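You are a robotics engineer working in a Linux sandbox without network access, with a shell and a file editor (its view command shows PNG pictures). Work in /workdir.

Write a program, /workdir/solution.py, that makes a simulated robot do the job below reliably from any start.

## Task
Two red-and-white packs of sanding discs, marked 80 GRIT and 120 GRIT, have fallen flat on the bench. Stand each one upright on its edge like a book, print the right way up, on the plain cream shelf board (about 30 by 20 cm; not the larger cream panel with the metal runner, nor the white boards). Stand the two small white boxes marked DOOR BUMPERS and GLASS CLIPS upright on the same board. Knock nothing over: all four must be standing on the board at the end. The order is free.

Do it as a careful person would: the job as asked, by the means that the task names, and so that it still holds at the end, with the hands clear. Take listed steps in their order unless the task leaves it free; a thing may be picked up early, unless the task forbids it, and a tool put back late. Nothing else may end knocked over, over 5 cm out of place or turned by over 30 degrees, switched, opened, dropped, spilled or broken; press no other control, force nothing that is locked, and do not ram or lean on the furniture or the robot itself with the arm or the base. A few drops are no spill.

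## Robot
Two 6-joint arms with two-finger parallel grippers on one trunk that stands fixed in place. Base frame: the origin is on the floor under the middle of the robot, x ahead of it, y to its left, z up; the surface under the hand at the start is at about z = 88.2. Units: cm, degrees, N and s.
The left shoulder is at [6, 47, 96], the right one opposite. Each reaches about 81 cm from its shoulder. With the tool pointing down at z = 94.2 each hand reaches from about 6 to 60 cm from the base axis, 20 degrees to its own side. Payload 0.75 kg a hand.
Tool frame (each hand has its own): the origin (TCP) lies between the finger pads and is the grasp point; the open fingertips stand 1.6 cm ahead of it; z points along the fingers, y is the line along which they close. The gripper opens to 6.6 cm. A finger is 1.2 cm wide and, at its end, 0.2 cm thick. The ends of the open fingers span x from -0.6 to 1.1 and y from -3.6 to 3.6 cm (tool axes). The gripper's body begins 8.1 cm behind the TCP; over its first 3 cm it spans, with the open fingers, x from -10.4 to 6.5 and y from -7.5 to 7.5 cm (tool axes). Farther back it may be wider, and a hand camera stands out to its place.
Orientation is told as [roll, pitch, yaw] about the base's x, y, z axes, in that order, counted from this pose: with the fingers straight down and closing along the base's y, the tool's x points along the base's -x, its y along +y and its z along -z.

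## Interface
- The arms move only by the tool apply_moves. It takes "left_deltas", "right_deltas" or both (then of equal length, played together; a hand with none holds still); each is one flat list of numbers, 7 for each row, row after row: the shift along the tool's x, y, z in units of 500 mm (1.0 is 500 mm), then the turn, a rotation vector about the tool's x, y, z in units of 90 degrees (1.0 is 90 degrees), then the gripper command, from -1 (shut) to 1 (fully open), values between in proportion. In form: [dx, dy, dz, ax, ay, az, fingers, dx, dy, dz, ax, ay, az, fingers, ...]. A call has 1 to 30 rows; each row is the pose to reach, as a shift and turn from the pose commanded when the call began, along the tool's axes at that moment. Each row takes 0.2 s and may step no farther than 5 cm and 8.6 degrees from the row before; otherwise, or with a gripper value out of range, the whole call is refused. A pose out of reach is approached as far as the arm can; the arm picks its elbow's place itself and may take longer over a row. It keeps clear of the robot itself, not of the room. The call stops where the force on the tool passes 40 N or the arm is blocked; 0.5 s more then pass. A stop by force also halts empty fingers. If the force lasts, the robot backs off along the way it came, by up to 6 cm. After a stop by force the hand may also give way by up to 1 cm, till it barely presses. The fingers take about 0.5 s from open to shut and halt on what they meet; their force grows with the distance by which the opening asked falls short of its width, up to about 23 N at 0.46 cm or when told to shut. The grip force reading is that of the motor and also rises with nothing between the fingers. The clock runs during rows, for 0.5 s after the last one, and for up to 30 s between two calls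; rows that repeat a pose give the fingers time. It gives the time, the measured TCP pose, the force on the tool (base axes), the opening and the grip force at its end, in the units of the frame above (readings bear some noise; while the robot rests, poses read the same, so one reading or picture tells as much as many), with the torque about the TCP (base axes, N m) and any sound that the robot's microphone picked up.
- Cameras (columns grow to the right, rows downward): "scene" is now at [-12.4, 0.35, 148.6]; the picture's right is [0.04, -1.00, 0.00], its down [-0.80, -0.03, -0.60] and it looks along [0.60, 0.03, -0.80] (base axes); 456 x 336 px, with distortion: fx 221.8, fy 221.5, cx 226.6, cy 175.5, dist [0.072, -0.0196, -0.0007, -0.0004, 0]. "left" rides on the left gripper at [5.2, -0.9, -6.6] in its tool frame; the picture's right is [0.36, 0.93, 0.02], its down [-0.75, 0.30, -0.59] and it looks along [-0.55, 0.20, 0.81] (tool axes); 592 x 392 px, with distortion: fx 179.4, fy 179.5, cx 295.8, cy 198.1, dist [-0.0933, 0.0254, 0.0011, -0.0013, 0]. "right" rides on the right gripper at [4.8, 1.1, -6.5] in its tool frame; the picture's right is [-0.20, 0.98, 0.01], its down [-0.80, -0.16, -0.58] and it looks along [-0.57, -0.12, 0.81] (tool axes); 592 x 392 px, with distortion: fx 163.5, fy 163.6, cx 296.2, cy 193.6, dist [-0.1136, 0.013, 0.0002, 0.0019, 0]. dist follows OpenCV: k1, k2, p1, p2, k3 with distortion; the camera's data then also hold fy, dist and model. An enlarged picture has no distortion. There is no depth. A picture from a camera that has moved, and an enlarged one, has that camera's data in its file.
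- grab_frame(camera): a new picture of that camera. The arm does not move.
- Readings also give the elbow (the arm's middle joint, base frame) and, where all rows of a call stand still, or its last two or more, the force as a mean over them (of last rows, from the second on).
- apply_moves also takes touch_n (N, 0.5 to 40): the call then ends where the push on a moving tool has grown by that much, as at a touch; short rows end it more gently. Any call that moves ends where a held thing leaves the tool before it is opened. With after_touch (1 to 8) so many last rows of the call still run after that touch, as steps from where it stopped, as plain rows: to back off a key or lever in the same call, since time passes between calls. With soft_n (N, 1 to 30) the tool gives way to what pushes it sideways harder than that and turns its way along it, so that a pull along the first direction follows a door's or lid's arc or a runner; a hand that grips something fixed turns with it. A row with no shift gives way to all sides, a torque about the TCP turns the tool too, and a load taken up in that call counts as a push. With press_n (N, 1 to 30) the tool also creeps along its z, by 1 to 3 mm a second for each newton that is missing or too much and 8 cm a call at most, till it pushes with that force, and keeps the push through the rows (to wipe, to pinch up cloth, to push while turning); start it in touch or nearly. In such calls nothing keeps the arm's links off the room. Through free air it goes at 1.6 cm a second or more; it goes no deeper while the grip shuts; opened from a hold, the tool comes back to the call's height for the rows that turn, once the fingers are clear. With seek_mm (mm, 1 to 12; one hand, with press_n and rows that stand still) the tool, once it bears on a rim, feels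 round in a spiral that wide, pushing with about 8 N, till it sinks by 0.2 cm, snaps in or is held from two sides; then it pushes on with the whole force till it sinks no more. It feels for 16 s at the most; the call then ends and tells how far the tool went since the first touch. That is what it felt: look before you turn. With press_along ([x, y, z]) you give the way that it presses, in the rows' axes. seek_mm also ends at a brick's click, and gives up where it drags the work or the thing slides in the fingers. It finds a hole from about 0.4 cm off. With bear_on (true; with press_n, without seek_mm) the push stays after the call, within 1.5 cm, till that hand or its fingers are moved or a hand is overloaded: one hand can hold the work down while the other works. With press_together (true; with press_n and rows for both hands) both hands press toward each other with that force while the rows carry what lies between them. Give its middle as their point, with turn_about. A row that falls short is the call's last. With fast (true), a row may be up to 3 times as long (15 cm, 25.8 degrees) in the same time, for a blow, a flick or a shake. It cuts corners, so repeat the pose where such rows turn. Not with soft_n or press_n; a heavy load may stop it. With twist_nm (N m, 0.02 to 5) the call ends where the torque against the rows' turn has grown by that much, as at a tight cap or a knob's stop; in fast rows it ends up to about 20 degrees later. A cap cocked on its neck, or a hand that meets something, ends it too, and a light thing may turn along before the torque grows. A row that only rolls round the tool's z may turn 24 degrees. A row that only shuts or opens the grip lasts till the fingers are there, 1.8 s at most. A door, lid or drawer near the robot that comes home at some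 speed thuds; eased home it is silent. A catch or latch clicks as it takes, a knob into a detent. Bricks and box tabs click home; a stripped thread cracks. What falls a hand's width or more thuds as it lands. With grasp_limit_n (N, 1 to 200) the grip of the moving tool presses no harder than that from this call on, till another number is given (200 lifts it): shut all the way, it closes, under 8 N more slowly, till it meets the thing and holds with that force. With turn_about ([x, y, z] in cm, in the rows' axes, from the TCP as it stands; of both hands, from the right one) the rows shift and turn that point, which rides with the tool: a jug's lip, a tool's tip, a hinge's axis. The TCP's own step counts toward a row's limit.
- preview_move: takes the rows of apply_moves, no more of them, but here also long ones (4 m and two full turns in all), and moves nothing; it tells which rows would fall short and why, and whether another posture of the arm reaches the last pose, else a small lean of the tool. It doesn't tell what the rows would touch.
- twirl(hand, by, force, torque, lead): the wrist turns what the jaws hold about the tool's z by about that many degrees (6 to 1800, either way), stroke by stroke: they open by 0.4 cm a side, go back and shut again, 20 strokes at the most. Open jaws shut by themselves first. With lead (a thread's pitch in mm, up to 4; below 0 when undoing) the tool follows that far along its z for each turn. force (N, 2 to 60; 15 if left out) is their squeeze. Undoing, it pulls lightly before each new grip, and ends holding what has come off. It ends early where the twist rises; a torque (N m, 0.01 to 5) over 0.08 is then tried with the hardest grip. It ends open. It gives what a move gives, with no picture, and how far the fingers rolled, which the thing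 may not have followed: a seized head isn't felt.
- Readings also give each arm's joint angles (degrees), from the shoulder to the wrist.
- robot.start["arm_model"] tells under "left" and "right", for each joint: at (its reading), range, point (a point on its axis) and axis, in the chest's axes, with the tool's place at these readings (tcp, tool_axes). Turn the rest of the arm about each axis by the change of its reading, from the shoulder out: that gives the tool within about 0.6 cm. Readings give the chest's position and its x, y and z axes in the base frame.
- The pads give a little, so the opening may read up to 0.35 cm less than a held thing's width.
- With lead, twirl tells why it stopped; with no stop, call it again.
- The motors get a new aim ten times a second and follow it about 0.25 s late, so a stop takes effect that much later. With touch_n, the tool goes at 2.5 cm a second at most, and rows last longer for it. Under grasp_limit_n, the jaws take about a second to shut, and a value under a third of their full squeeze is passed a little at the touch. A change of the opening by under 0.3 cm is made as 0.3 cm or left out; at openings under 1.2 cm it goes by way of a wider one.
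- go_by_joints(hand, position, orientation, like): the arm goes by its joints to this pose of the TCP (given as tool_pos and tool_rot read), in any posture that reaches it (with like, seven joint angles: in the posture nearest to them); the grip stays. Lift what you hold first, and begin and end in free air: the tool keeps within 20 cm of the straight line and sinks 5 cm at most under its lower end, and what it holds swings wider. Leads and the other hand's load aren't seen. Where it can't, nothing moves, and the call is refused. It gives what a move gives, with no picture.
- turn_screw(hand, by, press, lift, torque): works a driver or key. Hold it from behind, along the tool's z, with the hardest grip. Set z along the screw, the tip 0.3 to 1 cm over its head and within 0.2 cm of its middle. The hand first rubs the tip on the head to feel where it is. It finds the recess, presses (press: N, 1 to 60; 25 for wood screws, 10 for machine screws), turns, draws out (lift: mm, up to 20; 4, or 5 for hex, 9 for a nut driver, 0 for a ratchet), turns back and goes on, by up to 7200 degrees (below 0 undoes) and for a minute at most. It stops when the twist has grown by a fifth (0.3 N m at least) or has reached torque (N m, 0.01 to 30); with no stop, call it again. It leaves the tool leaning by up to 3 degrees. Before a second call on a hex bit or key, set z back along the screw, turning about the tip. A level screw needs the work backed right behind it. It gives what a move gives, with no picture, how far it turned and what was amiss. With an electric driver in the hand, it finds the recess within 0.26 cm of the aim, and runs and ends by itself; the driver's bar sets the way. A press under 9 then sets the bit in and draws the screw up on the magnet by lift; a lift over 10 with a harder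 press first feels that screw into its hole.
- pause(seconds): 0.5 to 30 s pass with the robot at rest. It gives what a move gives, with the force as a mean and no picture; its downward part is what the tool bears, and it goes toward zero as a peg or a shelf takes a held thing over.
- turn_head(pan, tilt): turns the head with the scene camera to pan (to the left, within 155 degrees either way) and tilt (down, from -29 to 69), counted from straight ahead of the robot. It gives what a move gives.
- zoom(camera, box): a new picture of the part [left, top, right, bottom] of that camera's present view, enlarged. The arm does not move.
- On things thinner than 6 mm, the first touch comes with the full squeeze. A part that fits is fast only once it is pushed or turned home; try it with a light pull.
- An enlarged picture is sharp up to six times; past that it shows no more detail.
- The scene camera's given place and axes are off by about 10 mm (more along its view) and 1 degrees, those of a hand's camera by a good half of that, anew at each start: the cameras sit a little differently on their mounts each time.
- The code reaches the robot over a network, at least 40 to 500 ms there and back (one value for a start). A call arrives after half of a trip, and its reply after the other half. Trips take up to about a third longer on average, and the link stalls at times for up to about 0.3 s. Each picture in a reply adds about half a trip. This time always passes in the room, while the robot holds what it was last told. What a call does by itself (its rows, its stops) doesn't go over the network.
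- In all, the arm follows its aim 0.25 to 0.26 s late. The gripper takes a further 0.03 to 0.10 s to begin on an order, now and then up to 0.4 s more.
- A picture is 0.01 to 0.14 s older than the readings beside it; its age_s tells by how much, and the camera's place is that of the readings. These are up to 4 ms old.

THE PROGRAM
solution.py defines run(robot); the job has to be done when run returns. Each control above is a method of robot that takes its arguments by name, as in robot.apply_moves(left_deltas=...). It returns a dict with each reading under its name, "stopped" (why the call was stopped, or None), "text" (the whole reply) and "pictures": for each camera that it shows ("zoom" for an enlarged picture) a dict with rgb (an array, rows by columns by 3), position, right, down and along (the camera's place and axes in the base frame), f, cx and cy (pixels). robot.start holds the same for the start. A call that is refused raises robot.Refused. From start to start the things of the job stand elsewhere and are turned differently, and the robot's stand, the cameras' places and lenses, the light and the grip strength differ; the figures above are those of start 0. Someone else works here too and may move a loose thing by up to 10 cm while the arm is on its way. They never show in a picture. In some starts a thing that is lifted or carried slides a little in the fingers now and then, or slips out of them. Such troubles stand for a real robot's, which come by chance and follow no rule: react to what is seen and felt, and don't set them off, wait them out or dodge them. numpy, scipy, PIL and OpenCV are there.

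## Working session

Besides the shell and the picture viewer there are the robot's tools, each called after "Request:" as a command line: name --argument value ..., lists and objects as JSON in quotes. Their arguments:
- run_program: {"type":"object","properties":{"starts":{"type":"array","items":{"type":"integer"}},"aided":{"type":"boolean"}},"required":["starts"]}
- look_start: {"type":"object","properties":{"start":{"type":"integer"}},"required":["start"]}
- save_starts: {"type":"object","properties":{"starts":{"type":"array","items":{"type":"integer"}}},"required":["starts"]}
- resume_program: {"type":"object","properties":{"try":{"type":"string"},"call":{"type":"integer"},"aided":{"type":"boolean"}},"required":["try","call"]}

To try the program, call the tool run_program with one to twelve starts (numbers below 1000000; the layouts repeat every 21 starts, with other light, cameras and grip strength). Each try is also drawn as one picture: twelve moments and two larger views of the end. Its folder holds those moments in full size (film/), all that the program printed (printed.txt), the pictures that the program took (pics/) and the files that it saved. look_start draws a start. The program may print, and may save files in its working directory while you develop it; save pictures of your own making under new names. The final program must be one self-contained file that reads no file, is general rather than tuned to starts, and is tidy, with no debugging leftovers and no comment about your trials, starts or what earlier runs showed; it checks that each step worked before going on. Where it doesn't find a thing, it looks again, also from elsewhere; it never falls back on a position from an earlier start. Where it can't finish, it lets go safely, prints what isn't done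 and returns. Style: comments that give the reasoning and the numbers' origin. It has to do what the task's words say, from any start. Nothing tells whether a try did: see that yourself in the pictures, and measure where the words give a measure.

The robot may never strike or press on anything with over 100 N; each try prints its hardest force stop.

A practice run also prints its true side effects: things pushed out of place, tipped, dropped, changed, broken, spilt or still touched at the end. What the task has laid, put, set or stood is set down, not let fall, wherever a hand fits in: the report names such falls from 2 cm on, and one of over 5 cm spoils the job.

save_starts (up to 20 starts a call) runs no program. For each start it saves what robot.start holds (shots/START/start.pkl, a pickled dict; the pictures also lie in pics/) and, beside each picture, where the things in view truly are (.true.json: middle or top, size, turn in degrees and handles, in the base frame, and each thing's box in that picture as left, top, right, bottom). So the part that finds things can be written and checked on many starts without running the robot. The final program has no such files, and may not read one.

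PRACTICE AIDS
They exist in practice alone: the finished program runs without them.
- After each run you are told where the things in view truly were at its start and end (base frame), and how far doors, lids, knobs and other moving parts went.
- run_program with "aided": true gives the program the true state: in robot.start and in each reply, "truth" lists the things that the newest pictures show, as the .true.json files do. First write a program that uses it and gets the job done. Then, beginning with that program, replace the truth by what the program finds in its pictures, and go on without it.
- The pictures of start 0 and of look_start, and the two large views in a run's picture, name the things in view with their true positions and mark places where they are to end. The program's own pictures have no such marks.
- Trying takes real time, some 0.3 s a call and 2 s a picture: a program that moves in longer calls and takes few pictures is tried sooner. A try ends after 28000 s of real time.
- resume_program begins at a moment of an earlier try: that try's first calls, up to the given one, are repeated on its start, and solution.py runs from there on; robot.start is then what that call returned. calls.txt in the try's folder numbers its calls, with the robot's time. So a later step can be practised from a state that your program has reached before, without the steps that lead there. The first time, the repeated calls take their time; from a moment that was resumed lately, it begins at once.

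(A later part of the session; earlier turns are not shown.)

Request:
run_program --starts '[2142,2143,2144,2145,2146,2147,2148,2149,2150,2151,2152,2153]' --aided false

```text
start 2142: the program ran to its end; ended at 295 s after 226 calls; force stops 0; side effects: none; picture: runs/034_start2142/film.png
truly, at the start (base frame, cm): sanding disc pack middle [27.4, 27.3, 89.8], turned -73.0 degrees; adjustable shelf middle [38.8, -1.0, 89.1], turned 95.0 degrees; sanding disc pack middle [28.4, -27.9, 89.8], turned -88.0 degrees; hardware kit box middle [43.8, -24.6, 94.1], turned -91.0 degrees; hardware kit box middle [57.2, 21.5, 94.1], turned -32.0 degrees; hinge mounting plate middle [60.5, -5.6, 90.3], slid to -0.0 (shut 0.0, open 1.2)
truly, at the end (base frame, cm): 
truly, parts that move: hinge mounting plate slides from 0 (shut) to 12 (open) mm: -0 at the start, -0 to -0 on the way, -0 at the end; toggle clamp lever turns from 0 (shut) to 80 (open) degrees: 80 at the start, 80 to 80 on the way, 80 at the end; cordless drill direction switch turns from -25 (shut) to 25 (open) degrees: -25 at the start, -25 to -25 on the way, -25 at the end; impact driver direction switch turns from -25 (shut) to 25 (open) degrees: -25 at the start, -25 to -25 on the way, -25 at the end; front hinge plate screw slides from 0 (shut) to 12 (open) mm: 0 at the start, 0 to 0 on the way, 0 at the end; right dowel slides from 0 (shut) to 14 (open) mm: -0 at the start, -0 to -0 on the way, -0 at the end; back hinge plate screw slides from 0 (shut) to 12 (open) mm: 0 at the start, 0 to 0 on the way, 0 at the end; drawer runner rail slides from 0 (shut) to 12 (open) mm: -0 at the start, -0 to -0 on the way, -0 at the end
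Trouble with a pack of sanding discs: it has been moved. Looking again.
Done: both packs and both boxes stand upright on the board.

start 2143: the program ran to its end; ended at 297 s after 216 calls; force stops 0; side effects: none; picture: runs/034_start2143/film.png
truly, at the start (base frame, cm): sanding disc pack middle [33.2, 23.6, 90.3], turned -96.0 degrees; adjustable shelf middle [39.5, -3.4, 89.6], turned 90.0 degrees; sanding disc pack middle [27.6, -30.1, 90.3], turned -96.0 degrees; hardware kit box middle [63.9, 17.3, 93.8], turned -27.0 degrees; hardware kit box middle [44.6, -29.9, 93.8], turned 135.0 degrees; hinge mounting plate middle [66.0, -4.9, 90.8], slid to -0.0 (shut 0.0, open 1.2); impact driver direction switch middle [62.3, -47.1, 111.8], turned to -25.0 degrees (shut -25.0, open 25.0); impact driver middle [66.9, -46.8, 102.3], turned 4.0 degrees
truly, at the end (base frame, cm): sanding disc pack middle [37.8, 7.3, 97.4], turned 179.0 degrees; adjustable shelf middle [39.5, -3.4, 89.6], turned 90.0 degrees; sanding disc pack middle [33.5, -7.2, 97.4], turned 90.0 degrees; hardware kit box middle [43.8, -2.1, 95.6], turned -90.0 degrees; hardware kit box middle [43.0, -14.5, 95.6], turned 180.0 degrees; impact driver direction switch middle [62.3, -47.1, 111.8], turned to -25.0 degrees (shut -25.0, open 25.0); cabinet knob middle [48.7, -64.9, 90.1], turned -132.0 degrees; carpenter pencil middle [43.0, 71.7, 89.1], turned -128.0 degrees; impact driver middle [66.9, -46.8, 102.3], turned 4.0 degrees; cabinet knob middle [56.5, -55.7, 90.1], turned -143.0 degrees; cordless drill direction switch middle [68.2, 48.2, 111.8], turned to -25.0 degrees (shut -25.0, open 25.0); bar pull middle [52.1, 71.1, 89.3], turned -102.0 degrees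; slab drawer front middle [29.8, -82.6, 89.7], turned -100.0 degrees; cordless drill middle [75.2, 47.0, 102.3], turned -10.0 degrees; battery pack middle [64.9, -46.9, 91.2], turned 4.0 degrees; battery pack middle [64.4, -64.6, 91.2], turned -4.0 degrees
truly, parts that move: hinge mounting plate slides from 0 (shut) to 12 (open) mm: -0 at the start, -0 to -0 on the way, -0 at the end; impact driver direction switch turns from -25 (shut) to 25 (open) degrees: -25 at the start, -25 to -25 on the way, -25 at the end; cordless drill direction switch turns from -25 (shut) to 25 (open) degrees: -25 at the start, -25 to -25 on the way, -25 at the end; impact driver trigger slides from 0 (shut) to 8 (open) mm: -0 at the start, -0 to -0 on the way, -0 at the end; toggle clamp lever turns from 0 (shut) to 80 (open) degrees: 80 at the start, 80 to 80 on the way, 80 at the end; front hinge plate screw slides from 0 (shut) to 12 (open) mm: 0 at the start, 0 to 0 on the way, 0 at the end; back hinge plate screw slides from 0 (shut) to 12 (open) mm: 0 at the start, 0 to 0 on the way, 0 at the end; cordless drill trigger slides from 0 (shut) to 8 (open) mm: -0 at the start, -0 to -0 on the way, -0 at the end
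Done: both packs and both boxes stand upright on the board.

start 2144: the program ran to its end; ended at 347 s after 210 calls; force stops 0; side effects: none; picture: runs/034_start2144/film.png
truly, at the start (base frame, cm): sanding disc pack middle [36.6, 20.0, 89.5], turned -89.0 degrees; adjustable shelf middle [51.8, -9.9, 89.0], turned -86.0 degrees; sanding disc pack middle [41.6, -34.6, 89.5], turned -84.0 degrees; hardware kit box middle [56.9, -33.8, 93.6], turned -155.0 degrees; hardware kit box middle [69.5, 13.5, 93.6], turned 13.0 degrees
truly, at the end (base frame, cm): sanding disc pack middle [45.0, -4.1, 96.4], turned -86.0 degrees; adjustable shelf middle [51.8, -9.9, 89.0], turned -86.0 degrees; sanding disc pack middle [51.1, -20.8, 96.4], turned 3.0 degrees; hardware kit box middle [54.9, -9.5, 95.4], turned -101.0 degrees; hardware kit box middle [54.6, 1.0, 95.4], turned 4.0 degrees; carpenter pencil middle [32.3, 72.0, 88.4], turned 96.0 degrees; cordless drill direction switch middle [64.3, 50.5, 111.2], turned to -25.0 degrees (shut -25.0, open 25.0); bar pull middle [38.3, 72.7, 88.6], turned -84.0 degrees; cordless drill middle [71.4, 50.8, 101.7], turned 2.0 degrees; battery pack middle [66.9, 50.6, 90.6], turned 2.0 degrees; cabinet knob middle [65.6, -61.5, 89.5], turned -131.0 degrees; battery pack middle [60.1, 85.0, 103.1], turned -164.0 degrees
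truly, parts that move: cordless drill direction switch turns from -25 (shut) to 25 (open) degrees: -25 at the start, -25 to -25 on the way, -25 at the end; hinge mounting plate slides from 0 (shut) to 12 (open) mm: -0 at the start, -0 to -0 on the way, -0 at the end; left runner screw slides from 0 (shut) to 12 (open) mm: 12 at the start, 12 to 12 on the way, 12 at the end; toggle clamp lever turns from 0 (shut) to 80 (open) degrees: 80 at the start, 80 to 80 on the way, 80 at the end; drawer runner rail slides from 0 (shut) to 12 (open) mm: -0 at the start, -0 to -0 on the way, -0 at the end; front hinge plate screw slides from 0 (shut) to 12 (open) mm: 0 at the start, 0 to 0 on the way, 0 at the end; back hinge plate screw slides from 0 (shut) to 12 (open) mm: 0 at the start, 0 to 0 on the way, 0 at the end; cordless drill trigger slides from 0 (shut) to 8 (open) mm: -0 at the start, -0 to -0 on the way, -0 at the end
Done: both packs and both boxes stand upright on the board.

start 2145: the program ran to its end; ended at 322 s after 220 calls; force stops 0; side effects: none; picture: runs/034_start2145/film.png
truly, at the start (base frame, cm): sanding disc pack middle [38.1, 27.1, 89.9], turned -94.0 degrees; adjustable shelf middle [49.8, -0.1, 89.3], turned -88.0 degrees; sanding disc pack middle [34.8, -26.8, 89.9], turned -94.0 degrees; hardware kit box middle [48.8, -31.0, 93.9], turned -180.0 degrees; hardware kit box middle [60.1, 28.2, 93.9], turned 155.0 degrees
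truly, at the end (base frame, cm): sanding disc pack middle [48.2, 12.0, 97.6], turned -178.0 degrees; adjustable shelf middle [49.8, -0.1, 89.3], turned -88.0 degrees; sanding disc pack middle [42.6, -4.0, 97.6], turned 92.0 degrees; hardware kit box middle [52.8, -10.9, 95.7], turned -178.0 degrees; hardware kit box middle [52.9, 1.3, 95.7], turned 120.0 degrees; cabinet knob middle [55.4, -50.6, 89.9], turned -68.0 degrees; slab drawer front middle [40.0, -81.2, 89.4], turned -110.0 degrees; cabinet knob middle [58.3, -66.7, 89.9], turned -78.0 degrees; carpenter pencil middle [44.0, 80.3, 88.7], turned -94.0 degrees; impact driver direction switch middle [69.9, -41.8, 111.5], turned to -25.0 degrees (shut -25.0, open 25.0); cordless drill direction switch middle [71.8, 53.7, 111.5], turned to -25.0 degrees (shut -25.0, open 25.0); bar pull middle [50.0, 80.0, 89.0], turned -94.0 degrees; impact driver middle [74.4, -41.3, 102.0], turned 6.0 degrees; cordless drill middle [78.8, 52.7, 102.0], turned -8.0 degrees
truly, parts that move: cordless drill direction switch turns from -25 (shut) to 25 (open) degrees: -25 at the start, -25 to -25 on the way, -25 at the end; impact driver direction switch turns from -25 (shut) to 25 (open) degrees: -25 at the start, -25 to -25 on the way, -25 at the end; toggle clamp lever turns from 0 (shut) to 80 (open) degrees: 80 at the start, 80 to 80 on the way, 80 at the end; cordless drill trigger slides from 0 (shut) to 8 (open) mm: -0 at the start, -0 to -0 on the way, -0 at the end; hinge mounting plate slides from 0 (shut) to 12 (open) mm: -0 at the start, -0 to -0 on the way, -0 at the end; front hinge plate screw slides from 0 (shut) to 12 (open) mm: 0 at the start, 0 to 0 on the way, 0 at the end; back hinge plate screw slides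 from 0 (shut) to 12 (open) mm: 0 at the start, 0 to 0 on the way, 0 at the end; drawer runner rail slides from 0 (shut) to 12 (open) mm: -0 at the start, -0 to -0 on the way, -0 at the end
Trouble with a small box: the way is out of reach. Looking again.
Done: both packs and both boxes stand upright on the board.

start 2146: the program ran to its end; ended at 375 s after 214 calls; force stops 0; side effects: none; picture: runs/034_start2146/film.png
truly, at the start (base frame, cm): sanding disc pack middle [27.8, 18.8, 88.6], turned -91.0 degrees; adjustable shelf middle [34.0, -6.5, 88.1], turned 91.0 degrees; sanding disc pack middle [26.8, -35.2, 88.6], turned -91.0 degrees; hardware kit box middle [42.5, -29.2, 92.3], turned -70.0 degrees; hardware kit box middle [54.3, 20.0, 92.3], turned 4.0 degrees; hinge mounting plate middle [58.4, -15.6, 89.3], slid to -0.0 (shut 0.0, open 1.2)
truly, at the end (base frame, cm): 
truly, parts that move: hinge mounting plate slides from 0 (shut) to 12 (open) mm: -0 at the start, -0 to -0 on the way, -0 at the end; cordless drill direction switch turns from -25 (shut) to 25 (open) degrees: -25 at the start, -25 to -25 on the way, -25 at the end; impact driver direction switch turns from -25 (shut) to 25 (open) degrees: -25 at the start, -25 to -25 on the way, -25 at the end; toggle clamp lever turns from 0 (shut) to 80 (open) degrees: 80 at the start, 80 to 80 on the way, 80 at the end; front hinge plate screw slides from 0 (shut) to 12 (open) mm: 0 at the start, 0 to 0 on the way, 0 at the end; back hinge plate screw slides from 0 (shut) to 12 (open) mm: 0 at the start, 0 to 0 on the way, 0 at the end; left runner screw slides from 0 (shut) to 12 (open) mm: 12 at the start, 12 to 12 on the way, 12 at the end; drawer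 runner rail slides from 0 (shut) to 12 (open) mm: -0 at the start, -0 to -0 on the way, -0 at the end
Done: both packs and both boxes stand upright on the board.

start 2147: the program ran to its end; ended at 413 s after 245 calls; force stops 0; side effects: none; picture: runs/034_start2147/film.png
truly, at the start (base frame, cm): sanding disc pack middle [34.1, 33.1, 88.7], turned -95.0 degrees; adjustable shelf middle [42.4, 4.7, 88.0], turned -89.0 degrees; sanding disc pack middle [29.6, -20.7, 88.7], turned -95.0 degrees; hardware kit box middle [51.1, -30.0, 92.5], turned 161.0 degrees; hardware kit box middle [67.4, 24.9, 92.5], turned 41.0 degrees
truly, at the end (base frame, cm): sanding disc pack middle [40.5, 16.5, 95.8], turned -178.0 degrees; adjustable shelf middle [42.4, 4.7, 88.0], turned -89.0 degrees; sanding disc pack middle [36.7, -1.6, 95.8], turned -88.0 degrees; hardware kit box middle [46.0, -4.5, 94.3], turned -179.0 degrees; hardware kit box middle [45.5, 6.8, 94.3], turned 0.0 degrees; slab drawer front middle [35.8, -67.4, 88.1], turned -104.0 degrees; cabinet knob middle [51.4, -43.3, 88.5], turned -70.0 degrees; cordless drill direction switch middle [68.2, 59.4, 110.2], turned to -25.0 degrees (shut -25.0, open 25.0); impact driver direction switch middle [64.2, -36.0, 110.2], turned to -25.0 degrees (shut -25.0, open 25.0); cabinet knob middle [57.4, -50.6, 88.5], turned -36.0 degrees; cordless drill middle [75.2, 58.3, 100.7], turned -9.0 degrees; impact driver middle [68.8, -35.6, 100.7], turned 5.0 degrees; battery pack middle [67.5, -55.1, 89.6], turned -4.0 degrees
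truly, parts that move: toggle clamp lever turns from 0 (shut) to 80 (open) degrees: 80 at the start, 80 to 80 on the way, 80 at the end; cordless drill direction switch turns from -25 (shut) to 25 (open) degrees: -25 at the start, -25 to -25 on the way, -25 at the end; hinge mounting plate slides from 0 (shut) to 12 (open) mm: -0 at the start, -0 to -0 on the way, -0 at the end; impact driver direction switch turns from -25 (shut) to 25 (open) degrees: -25 at the start, -25 to -25 on the way, -25 at the end; right dowel slides from 0 (shut) to 14 (open) mm: -0 at the start, -0 to -0 on the way, -0 at the end; front hinge plate screw slides from 0 (shut) to 12 (open) mm: 0 at the start, 0 to 0 on the way, 0 at the end; impact driver trigger slides from 0 (shut) to 8 (open) mm: -0 at the start, -0 to -0 on the way, -0 at the end; cordless drill trigger slides from 0 (shut) to 8 (open) mm: -0 at the start, -0 to -0 on the way, -0 at the end
Done: both packs and both boxes stand upright on the board.

start 2148: the program ran to its end; ended at 356 s after 227 calls; force stops 0; side effects: none; picture: runs/034_start2148/film.png
truly, at the start (base frame, cm): sanding disc pack middle [28.4, 24.0, 88.8], turned -89.0 degrees; adjustable shelf middle [37.5, -3.1, 88.1], turned -5.0 degrees; sanding disc pack middle [29.0, -30.0, 88.8], turned -89.0 degrees; hardware kit box middle [55.9, 19.3, 92.8], turned 134.0 degrees; hardware kit box middle [47.9, -19.6, 92.8], turned -17.0 degrees; hinge mounting plate middle [63.9, -7.8, 89.3], slid to -0.0 (shut 0.0, open 1.2); impact driver direction switch middle [65.1, -42.0, 110.3], turned to -25.0 degrees (shut -25.0, open 25.0); impact driver middle [69.6, -41.2, 100.9], turned 11.0 degrees
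truly, at the end (base frame, cm): sanding disc pack middle [26.7, -2.1, 96.1], turned 85.0 degrees; adjustable shelf middle [37.5, -3.1, 88.1], turned -5.0 degrees; sanding disc pack middle [39.4, -10.5, 96.1], turned -5.0 degrees; hardware kit box middle [36.8, 1.0, 94.6], turned 85.0 degrees; hardware kit box middle [47.1, -1.5, 94.6], turned 84.0 degrees; cordless drill direction switch middle [60.1, 53.3, 110.3], turned to -25.0 degrees (shut -25.0, open 25.0); cordless drill middle [67.2, 52.9, 100.9], turned -3.0 degrees; impact driver direction switch middle [65.1, -42.0, 110.3], turned to -25.0 degrees (shut -25.0, open 25.0); cabinet knob middle [54.6, -56.9, 88.7], turned -60.0 degrees; carpenter pencil middle [30.4, 77.9, 87.6], turned -89.0 degrees; bar pull middle [36.4, 78.0, 87.8], turned -89.0 degrees; slab drawer front middle [42.3, -75.9, 88.2], turned -136.0 degrees; impact driver middle [69.6, -41.2, 100.9], turned 11.0 degrees; cabinet knob middle [58.5, -62.9, 88.7], turned -51.0 degrees; battery pack middle [62.7, 53.2, 89.7], turned -3.0 degrees
truly, parts that move: hinge mounting plate slides from 0 (shut) to 12 (open) mm: -0 at the start, -0 to -0 on the way, -0 at the end; impact driver direction switch turns from -25 (shut) to 25 (open) degrees: -25 at the start, -25 to -25 on the way, -25 at the end; cordless drill direction switch turns from -25 (shut) to 25 (open) degrees: -25 at the start, -25 to -25 on the way, -25 at the end; cordless drill trigger slides from 0 (shut) to 8 (open) mm: -0 at the start, -0 to -0 on the way, -0 at the end; toggle clamp lever turns from 0 (shut) to 80 (open) degrees: 80 at the start, 80 to 80 on the way, 80 at the end; front hinge plate screw slides from 0 (shut) to 12 (open) mm: 0 at the start, 0 to 0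 on the way, 0 at the end; back hinge plate screw slides from 0 (shut) to 12 (open) mm: 0 at the start, 0 to 0 on the way, 0 at the end; drawer runner rail slides from 0 (shut) to 12 (open) mm: -0 at the start, -0 to -0 on the way, -0 at the end
Trouble with a pack of sanding discs: it has been moved. Looking again.
Done: both packs and both boxes stand upright on the board.

start 2149: the program ran to its end; ended at 322 s after 226 calls; force stops 0; side effects: none; picture: runs/034_start2149/film.png
truly, at the start (base frame, cm): sanding disc pack middle [37.7, 36.5, 89.2], turned -96.0 degrees; adjustable shelf middle [40.3, 8.6, 88.5], turned -95.0 degrees; sanding disc pack middle [32.1, -17.2, 89.2], turned -96.0 degrees; hardware kit box middle [75.9, 24.5, 93.0], turned 3.0 degrees; hardware kit box middle [50.2, -14.1, 93.0], turned 167.0 degrees; hinge mounting plate middle [64.3, -3.3, 89.7], slid to -0.0 (shut 0.0, open 1.2)
truly, at the end (base frame, cm): sanding disc pack middle [41.4, 19.1, 96.0], turned 175.0 degrees; adjustable shelf middle [40.3, 8.6, 88.5], turned -95.0 degrees; sanding disc pack middle [33.9, 3.0, 96.0], turned 85.0 degrees; hardware kit box middle [43.9, 9.3, 94.8], turned -6.0 degrees; hardware kit box middle [42.9, -0.3, 94.8], turned -96.0 degrees; slab drawer front middle [40.4, -66.1, 88.6], turned -138.0 degrees; cabinet knob middle [54.2, -50.1, 88.9], turned -47.0 degrees; cabinet knob middle [58.7, -54.5, 88.9], turned -91.0 degrees; impact driver direction switch middle [66.6, -34.2, 110.7], turned to -25.0 degrees (shut -25.0, open 25.0); cordless drill direction switch middle [72.5, 61.1, 110.7], turned to -25.0 degrees (shut -25.0, open 25.0); impact driver middle [71.1, -33.9, 101.2], turned 4.0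 degrees; battery pack middle [66.1, -64.8, 90.1], turned 11.0 degrees
truly, parts that move: hinge mounting plate slides from 0 (shut) to 12 (open) mm: -0 at the start, -0 to -0 on the way, -0 at the end; impact driver direction switch turns from -25 (shut) to 25 (open) degrees: -25 at the start, -25 to -25 on the way, -25 at the end; cordless drill direction switch turns from -25 (shut) to 25 (open) degrees: -25 at the start, -25 to -25 on the way, -25 at the end; left runner screw slides from 0 (shut) to 12 (open) mm: 12 at the start, 12 to 12 on the way, 12 at the end; drawer runner rail slides from 0 (shut) to 12 (open) mm: -0 at the start, -0 to -0 on the way, -0 at the end; toggle clamp lever turns from 0 (shut) to 80 (open) degrees: 80 at the start, 80 to 80 on the way, 80 at the end; right dowel slides from 0 (shut) to 14 (open) mm: -0 at the start, -0 to -0 on the way, -0 at the end; cordless drill trigger slides from 0 (shut) to 8 (open) mm: -0 at the start, -0 to -0 on the way, -0 at the end
Trouble with a pack of sanding discs: it has been moved. Looking again.
Done: both packs and both boxes stand upright on the board.

start 2150: the program ran to its end; ended at 448 s after 227 calls; force stops 0; side effects: none; picture: runs/034_start2150/film.png
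truly, at the start (base frame, cm): sanding disc pack middle [36.3, 27.5, 90.6], turned -80.0 degrees; adjustable shelf middle [41.2, -7.1, 89.9], turned 1.0 degrees; sanding disc pack middle [31.2, -26.6, 90.6], turned -94.0 degrees; hardware kit box middle [55.9, 24.8, 94.5], turned 56.0 degrees; hardware kit box middle [45.6, -28.3, 94.5], turned -71.0 degrees; impact driver direction switch middle [66.0, -42.0, 112.0], turned to -25.0 degrees (shut -25.0, open 25.0); hinge mounting plate middle [68.0, -8.3, 91.1], slid to -0.0 (shut 0.0, open 1.2); impact driver middle [70.5, -41.5, 102.6], turned 6.0 degrees
truly, at the end (base frame, cm): sanding disc pack middle [28.9, -6.3, 98.0], turned 90.0 degrees; adjustable shelf middle [41.2, -7.1, 89.9], turned 1.0 degrees; sanding disc pack middle [37.4, -8.5, 98.0], turned 91.0 degrees; hardware kit box middle [48.1, -2.3, 96.3], turned 1.0 degrees; hardware kit box middle [49.6, -12.8, 96.3], turned 1.0 degrees; cabinet knob middle [52.1, -54.9, 90.4], turned -53.0 degrees; slab drawer front middle [36.6, -77.7, 89.9], turned -76.0 degrees; impact driver direction switch middle [66.0, -42.0, 112.0], turned to -25.0 degrees (shut -25.0, open 25.0); cabinet knob middle [56.8, -64.8, 90.4], turned -100.0 degrees; carpenter pencil middle [41.3, 80.4, 89.3], turned -94.0 degrees; impact driver middle [70.5, -41.5, 102.6], turned 6.0 degrees; bar pull middle [47.3, 80.0, 89.5], turned -94.0 degrees; cordless drill middle [75.9, 52.5, 102.6], turned -8.0 degrees; battery pack middle [68.6, -59.0, 91.5], turned 24.0 degrees
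truly, parts that move: impact driver direction switch turns from -25 (shut) to 25 (open) degrees: -25 at the start, -25 to -25 on the way, -25 at the end; hinge mounting plate slides from 0 (shut) to 12 (open) mm: -0 at the start, -0 to -0 on the way, -0 at the end; impact driver trigger slides from 0 (shut) to 8 (open) mm: -0 at the start, -0 to -0 on the way, -0 at the end; cordless drill direction switch turns from -25 (shut) to 25 (open) degrees: -25 at the start, -25 to -25 on the way, -25 at the end; cordless drill trigger slides from 0 (shut) to 8 (open) mm: -0 at the start, -0 to -0 on the way, -0 at the end; toggle clamp lever turns from 0 (shut) to 80 (open) degrees: 80 at the start, 80 to 80 on the way, 80 at the end; left runner screw slides from 0 (shut) to 12 (open) mm: 12 at the start, 12 to 12 on the way, 12 at the end; drawer runner rail slides from 0 (shut) to 12 (open) mm: -0 at the start, -0 to -0 on the way, -0 at the end
Done: both packs and both boxes stand upright on the board.

start 2151: the program ran to its end; ended at 396 s after 249 calls; force stops 0; side effects: none; picture: runs/034_start2151/film.png
truly, at the start (base frame, cm): sanding disc pack middle [33.4, 32.9, 88.7], turned -88.0 degrees; adjustable shelf middle [40.0, 3.0, 88.1], turned -93.0 degrees; sanding disc pack middle [35.0, -21.1, 88.7], turned -88.0 degrees; hardware kit box middle [63.0, 21.7, 92.4], turned -128.0 degrees; hardware kit box middle [54.0, -28.2, 92.4], turned -116.0 degrees; hinge mounting plate middle [67.0, -0.2, 89.4], slid to -0.0 (shut 0.0, open 1.2)
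truly, at the end (base frame, cm): sanding disc pack middle [33.9, 7.0, 95.9], turned 87.0 degrees; adjustable shelf middle [40.0, 3.0, 88.1], turned -93.0 degrees; sanding disc pack middle [39.4, -7.8, 95.9], turned -3.0 degrees; hardware kit box middle [44.0, 13.4, 94.2], turned 177.0 degrees; hardware kit box middle [43.5, 2.7, 94.2], turned -93.0 degrees; cordless drill direction switch middle [64.8, 62.0, 110.3], turned to -25.0 degrees (shut -25.0, open 25.0); slab drawer front middle [48.4, -68.7, 88.2], turned -123.0 degrees; cordless drill middle [71.9, 61.7, 100.9], turned -2.0 degrees; cabinet knob middle [59.3, -43.4, 88.7], turned -130.0 degrees; bar pull middle [40.6, 86.1, 87.8], turned -88.0 degrees; battery pack middle [67.4, 61.9, 89.7], turned -2.0 degrees
truly, parts that move: hinge mounting plate slides from 0 (shut) to 12 (open) mm: -0 at the start, -0 to -0 on the way, -0 at the end; cordless drill direction switch turns from -25 (shut) to 25 (open) degrees: -25 at the start, -25 to -25 on the way, -25 at the end; cordless drill trigger slides from 0 (shut) to 8 (open) mm: -0 at the start, -0 to -0 on the way, -0 at the end; toggle clamp lever turns from 0 (shut) to 80 (open) degrees: 80 at the start, 80 to 80 on the way, 80 at the end; left runner screw slides from 0 (shut) to 12 (open) mm: 12 at the start, 12 to 12 on the way, 12 at the end; drawer runner rail slides from 0 (shut) to 12 (open) mm: -0 at the start, -0 to -0 on the way, -0 at the end; front hinge plate screw slides from 0 (shut) to 12 (open) mm: 0 at the start, 0 to 0 on the way, 0 at the end; back hinge plate screw slides from 0 (shut) to 12 (open) mm: 0 at the start, 0 to 0 on the way, 0 at the end
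Trouble with a pack of sanding discs: it has been moved. Looking again.
Done: both packs and both boxes stand upright on the board.

start 2152: the program ran to its end; ended at 311 s after 215 calls; force stops 0; side effects: none; picture: runs/034_start2152/film.png
truly, at the start (base frame, cm): sanding disc pack middle [34.2, 33.5, 89.2], turned -77.0 degrees; adjustable shelf middle [42.8, 7.5, 88.7], turned -2.0 degrees; sanding disc pack middle [34.0, -21.0, 89.2], turned -89.0 degrees; hardware kit box middle [67.6, 30.3, 92.9], turned 19.0 degrees; hardware kit box middle [48.4, -14.0, 92.9], turned 176.0 degrees; hinge mounting plate middle [67.2, 0.8, 89.9], slid to -0.0 (shut 0.0, open 1.2)
truly, at the end (base frame, cm): sanding disc pack middle [36.4, 13.7, 96.5], turned -2.0 degrees; adjustable shelf middle [42.8, 7.5, 88.7], turned -2.0 degrees; sanding disc pack middle [48.8, 2.3, 96.5], turned -17.0 degrees; hardware kit box middle [51.4, 11.9, 94.7], turned -2.0 degrees; hardware kit box middle [34.1, 3.3, 94.7], turned 179.0 degrees; slab drawer front middle [41.1, -65.5, 88.7], turned -83.0 degrees; cordless drill direction switch middle [64.7, 62.4, 110.8], turned to -25.0 degrees (shut -25.0, open 25.0); cordless drill middle [71.7, 62.0, 101.4], turned -3.0 degrees; cabinet knob middle [64.0, -54.1, 89.1], turned -97.0 degrees; cabinet knob middle [60.7, -38.4, 89.1], turned -138.0 degrees; carpenter pencil middle [34.9, 86.9, 88.1], turned -89.0 degrees; bar pull middle [40.9, 87.0, 88.3], turned -89.0 degrees; impact driver direction switch middle [70.0, -32.9, 110.8], turned to -25.0 degrees (shut -25.0, open 25.0); battery pack middle [67.2, 62.3, 90.3], turned -3.0 degrees
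truly, parts that move: hinge mounting plate slides from 0 (shut) to 12 (open) mm: -0 at the start, -0 to -0 on the way, -0 at the end; cordless drill direction switch turns from -25 (shut) to 25 (open) degrees: -25 at the start, -25 to -25 on the way, -25 at the end; impact driver direction switch turns from -25 (shut) to 25 (open) degrees: -25 at the start, -25 to -25 on the way, -25 at the end; cordless drill trigger slides from 0 (shut) to 8 (open) mm: -0 at the start, -0 to -0 on the way, -0 at the end; toggle clamp lever turns from 0 (shut) to 80 (open) degrees: 80 at the start, 80 to 80 on the way, 80 at the end; front hinge plate screw slides from 0 (shut) to 12 (open) mm: 0 at the start, 0 to 0 on the way, 0 at the end; back hinge plate screw slides from 0 (shut) to 12 (open) mm: 0 at the start, 0 to 0 on the way, 0 at the end; drawer runner rail slides from 0 (shut) to 12 (open) mm: -0 at the start, -0 to -0 on the way, -0 at the end
Done: both packs and both boxes stand upright on the board.

start 2153: the program ran to its end; ended at 337 s after 218 calls; force stops 0; side effects: none; picture: runs/034_start2153/film.png
truly, at the start (base frame, cm): sanding disc pack middle [29.0, 15.2, 88.9], turned -93.0 degrees; adjustable shelf middle [35.1, -13.4, 88.4], turned 87.0 degrees; sanding disc pack middle [29.7, -41.2, 88.9], turned -120.0 degrees; hardware kit box middle [45.5, -36.0, 92.8], turned -92.0 degrees; hardware kit box middle [61.8, 2.7, 92.8], turned -87.0 degrees; hinge mounting plate middle [56.9, -17.8, 89.6], slid to -0.0 (shut 0.0, open 1.2); impact driver middle [65.9, -52.5, 101.1], turned 7.0 degrees; impact driver trigger middle [65.6, -52.6, 102.2], slid to -0.0 (shut 0.0, open 0.8); cabinet side panel middle [65.0,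 -22.5, 88.4], turned -89.0 degrees; battery pack middle [64.0, -52.7, 90.0], turned 7.0 degrees; cabinet knob middle [51.0, -61.9, 88.8], turned -39.0 degrees; drawer runner rail middle [72.2, -22.4, 89.5], slid to -0.0 (shut 0.0, open 1.2); cabinet knob middle [54.8, -67.3, 88.8], turned -36.0 degrees
truly, at the end (base frame, cm): sanding disc pack middle [29.3, -7.1, 96.3], turned -92.0 degrees; adjustable shelf middle [35.1, -13.4, 88.4], turned 88.0 degrees; sanding disc pack middle [40.7, -19.6, 96.3], turned 87.0 degrees; hardware kit box middle [30.0, -21.5, 94.6], turned -93.0 degrees; hardware kit box middle [39.6, -5.3, 94.6], turned -92.0 degrees; impact driver direction switch middle [61.4, -53.1, 110.5], turned to -25.0 degrees (shut -25.0, open 25.0); carpenter pencil middle [34.4, 68.8, 87.8], turned 87.0 degrees; bar pull middle [40.4, 68.5, 88.0], turned -93.0 degrees; cordless drill direction switch middle [62.5, 42.4, 110.5], turned to -25.0 degrees (shut -25.0, open 25.0); impact driver middle [65.9, -52.5, 101.1], turned 7.0 degrees; cabinet knob middle [51.0, -61.9, 88.8], turned -39.0 degrees; cordless drill middle [69.5, 41.5, 101.1], turned -7.0 degrees; cabinet knob middle [54.8, -67.3, 88.8], turned -36.0 degrees; battery pack middle [64.0, -52.7, 90.0], turned 7.0 degrees; battery pack middle [63.9, 77.1, 102.5], turned -173.0 degrees; sander switch middle [60.8, 76.7, 94.0], turned to -25.0 degrees (shut -25.0, open 25.0)
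truly, parts that move: hinge mounting plate slides from 0 (shut) to 12 (open) mm: -0 at the start, -0 to -0 on the way, -0 at the end; impact driver trigger slides from 0 (shut) to 8 (open) mm: -0 at the start, -0 to -0 on the way, -0 at the end; drawer runner rail slides from 0 (shut) to 12 (open) mm: -0 at the start, -0 to -0 on the way, -0 at the end; cordless drill direction switch turns from -25 (shut) to 25 (open) degrees: -25 at the start, -25 to -25 on the way, -25 at the end; cordless drill trigger slides from 0 (shut) to 8 (open) mm: -0 at the start, -0 to -0 on the way, -0 at the end; impact driver direction switch turns from -25 (shut) to 25 (open) degrees: -25 at the start, -25 to -25 on the way, -25 at the end; left runner screw slides from 0 (shut) to 12 (open) mm: 12 at the start, 12 to 12 on the way, 12 at the end; toggle clamp lever turns from 0 (shut) to 80 (open) degrees: 80 at the start, 80 to 80 on the way, 80 at the end
Done: both packs and both boxes stand upright on the board.
```

```bash
cd /workdir && cat dev/ends.py && python3 dev/ends.py v/out.png runs/034_start214[2-7] && python3 dev/ends.py v/out2.png runs/034_start214[89] runs/034_start215[0-3] && ls runs/034_start2145 runs/034_start2145/film
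```

```text
# montage of the end views of some runs
import sys
from PIL import Image, ImageDraw
ims=[]
for r in sys.argv[2:]:
    im=Image.open(f'{r}/film.png').convert('RGB').crop((170,700,470,900)).resize((600,400),Image.LANCZOS)
    ImageDraw.Draw(im).text((5,5),r,fill='yellow'); ims.append(im)
n=min(3,len(ims)) if len(ims)!=4 else 2
M=Image.new('RGB',(600*n,400*((len(ims)+n-1)//n)))
for i,im in enumerate(ims): M.paste(im,(600*(i%n),400*(i//n)))
M.save(sys.argv[1])
runs/034_start2145:
calls.txt
film
film.png
pics
printed.txt
solution.py

runs/034_start2145/film:
00_0s.png
01_14s.png
02_53s.png
03_70s.png
04_86s.png
05_116s.png
06_138s.png
07_164s.png
08_198s.png
09_240s.png
10_285s.png
11_322s.png
```

View /workdir/v/out.png

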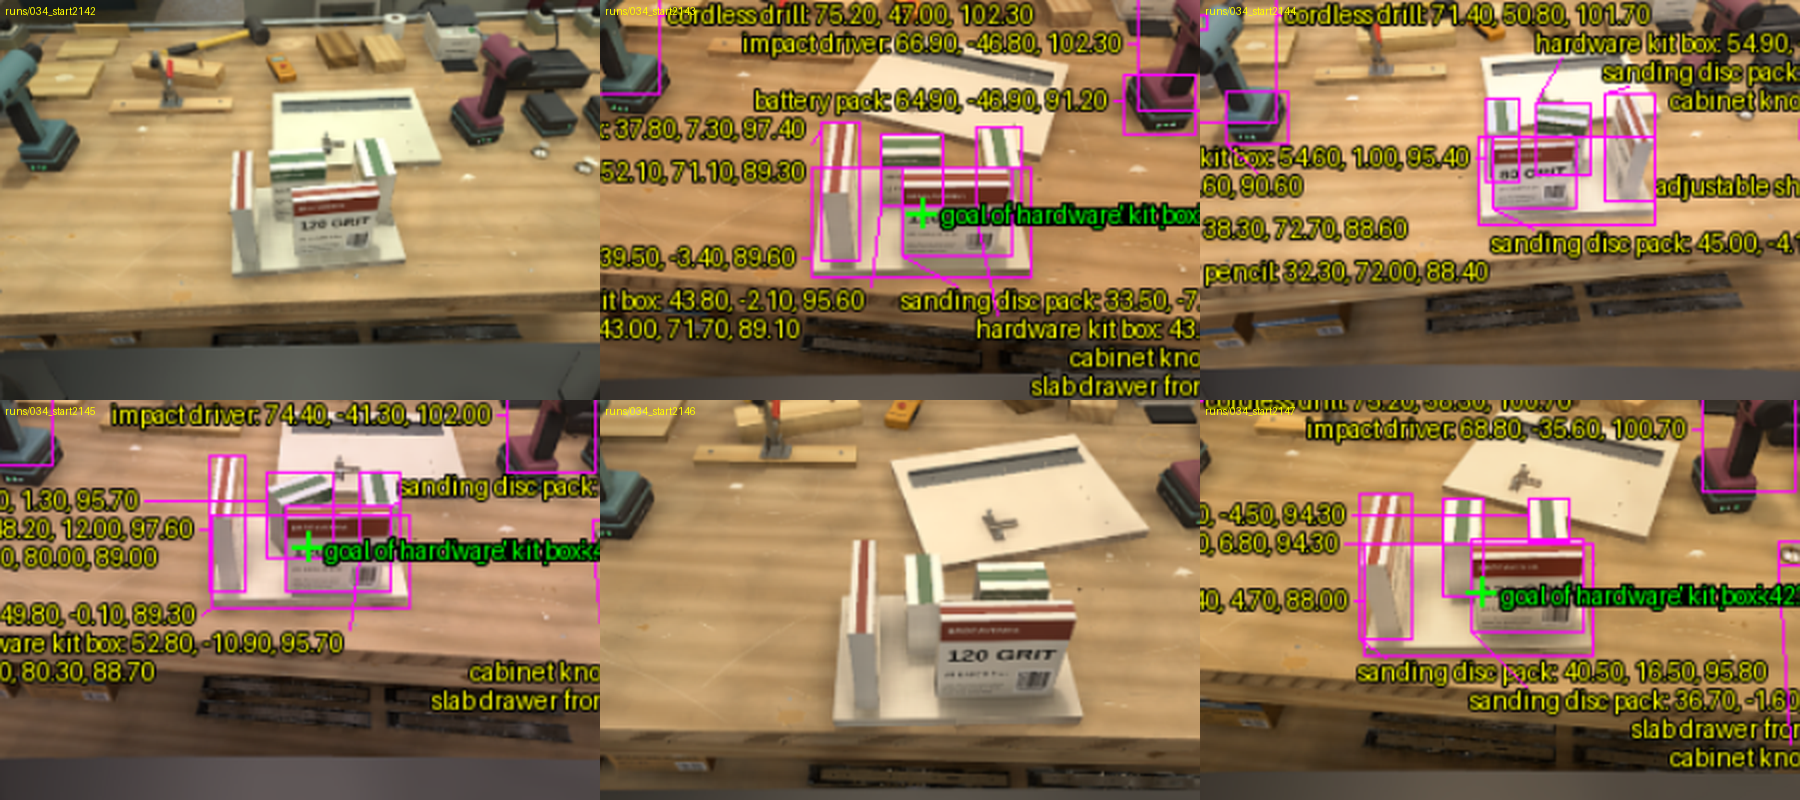

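View /workdir/v/out2.png

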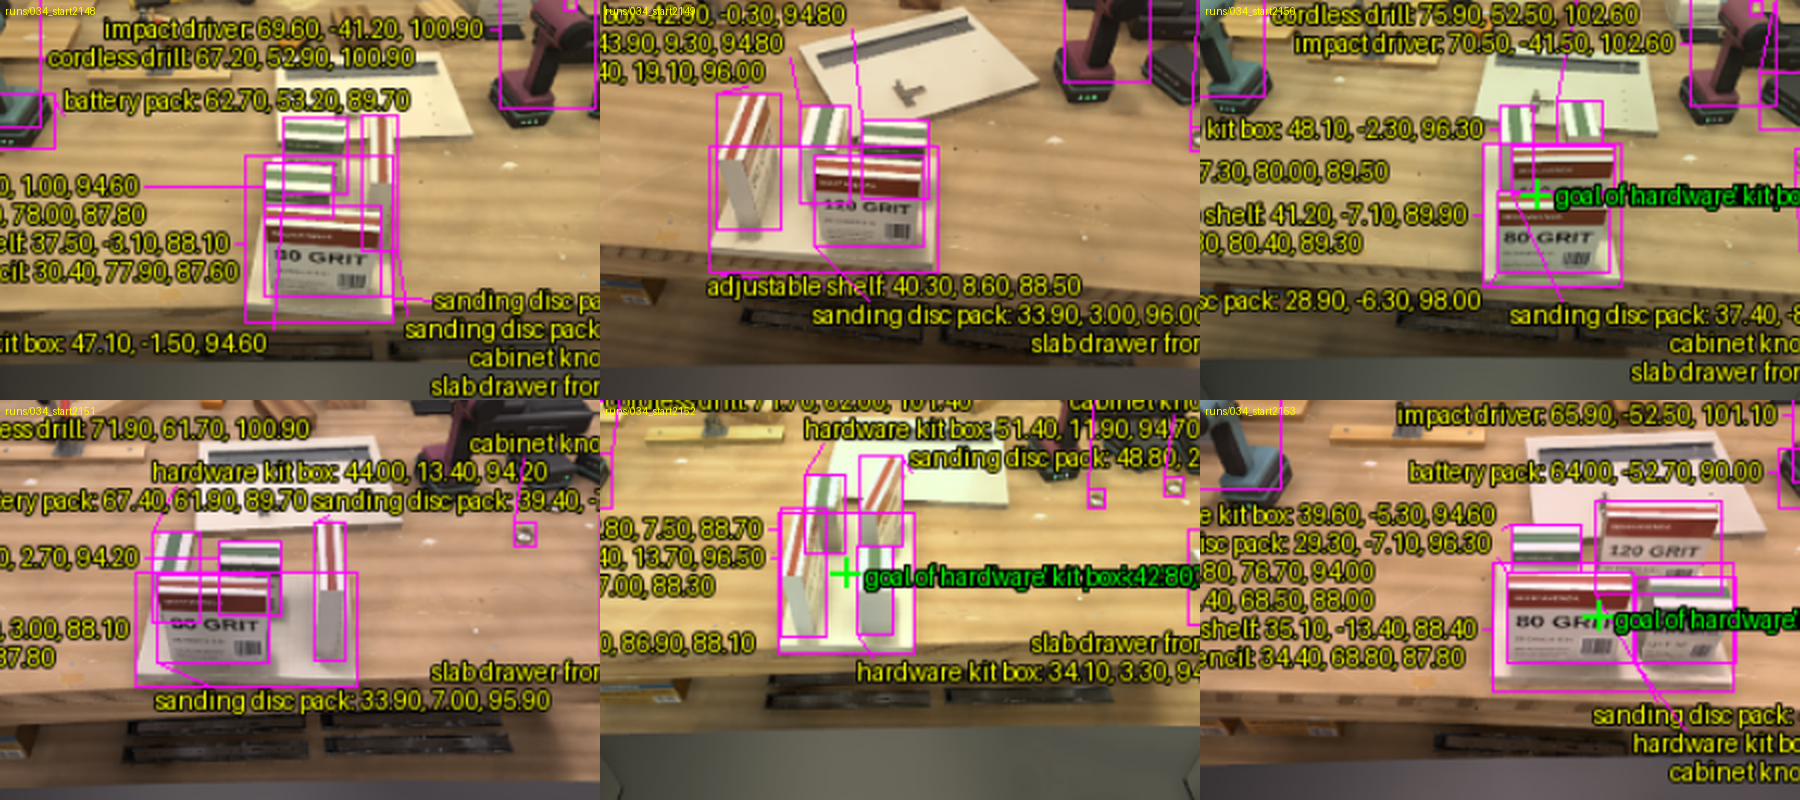

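```bash
cd /workdir && sed -n 1,130p runs/034_start2145/calls.txt | cut -c1-110; grep -il -E "thud|left the tool|slip|stopped" runs/034_*/calls.txt
```

```text
1 5.9 s apply_moves
2 6.7 s go_by_joints
3 12.2 s apply_moves
4 13.0 s go_by_joints
5 14.2 s turn_head
6 14.3 s grab_frame
7 14.5 s zoom
8 14.8 s zoom
9 15.6 s zoom
10 16.8 s zoom
11 18.0 s zoom
12 19.2 s zoom
13 34.0 s apply_moves
14 34.1 s grab_frame
15 34.3 s zoom
16 38.5 s apply_moves
17 39.3 s go_by_joints
18 39.4 s zoom
19 39.6 s zoom
20 39.9 s zoom
21 40.1 s zoom
22 40.3 s zoom
23 52.9 s apply_moves
24 53.0 s grab_frame
25 53.3 s zoom
26 55.4 s apply_moves
27 55.5 s grab_frame
28 55.8 s zoom
29 57.5 s apply_moves
30 58.8 s apply_moves
31 60.2 s apply_moves
32 61.7 s apply_moves
33 63.1 s apply_moves
34 64.3 s apply_moves
35 66.6 s apply_moves
36 68.6 s apply_moves
37 70.4 s apply_moves
38 70.6 s grab_frame
39 70.8 s zoom
40 71.0 s zoom
41 72.4 s apply_moves
42 75.4 s apply_moves
43 75.5 s grab_frame
44 75.8 s zoom
45 76.1 s zoom
46 77.4 s apply_moves
47 78.8 s apply_moves
48 80.1 s apply_moves
49 81.1 s apply_moves
50 82.3 s apply_moves
51 83.4 s apply_moves
52 84.8 s apply_moves
53 86.2 s apply_moves
54 88.7 s apply_moves
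55 93.9 s apply_moves
56 94.8 s go_by_joints
57 94.9 s zoom
58 95.1 s zoom
59 95.3 s zoom
60 95.6 s zoom
61 95.8 s zoom
62 109.1 s apply_moves
63 110.2 s apply_moves
64 110.3 s grab_frame
65 110.5 s zoom
66 113.0 s apply_moves
67 113.2 s grab_frame
68 113.4 s zoom
69 114.5 s apply_moves
70 116.0 s apply_moves
71 117.4 s apply_moves
72 118.9 s apply_moves
73 120.3 s apply_moves
74 121.7 s apply_moves
75 124.0 s apply_moves
76 125.8 s apply_moves
77 128.0 s apply_moves
78 128.1 s grab_frame
79 129.0 s zoom
80 129.2 s zoom
81 130.7 s apply_moves
82 132.9 s apply_moves
83 133.0 s grab_frame
84 133.8 s zoom
85 134.1 s zoom
86 135.2 s apply_moves
87 136.7 s apply_moves
88 137.9 s apply_moves
89 138.9 s apply_moves
90 140.0 s apply_moves
91 141.0 s apply_moves
92 142.2 s apply_moves
93 143.7 s apply_moves
94 146.1 s apply_moves
95 152.8 s apply_moves
96 154.8 s apply_moves
97 155.6 s go_by_joints
98 155.7 s zoom
99 156.0 s zoom
100 156.2 s zoom
101 156.4 s zoom
102 156.7 s zoom
103 162.1 s apply_moves
104 162.2 s grab_frame
105 162.4 s zoom
106 164.2 s apply_moves
107 164.3 s grab_frame
108 164.5 s zoom
109 165.7 s apply_moves
110 166.9 s apply_moves
111 169.2 s apply_moves
112 171.4 s apply_moves
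113 173.2 s apply_moves
114 177.3 s apply_moves
115 178.1 s go_by_joints
116 178.3 s zoom
117 178.5 s zoom
118 178.7 s zoom
119 178.9 s zoom
120 179.2 s zoom
121 188.4 s apply_moves
122 188.5 s grab_frame
123 188.8 s zoom
124 190.7 s apply_moves
125 190.9 s grab_frame
126 191.1 s zoom
127 192.7 s apply_moves
128 194.1 s apply_moves
129 195.5 s apply_moves
130 197.0 s apply_moves
```

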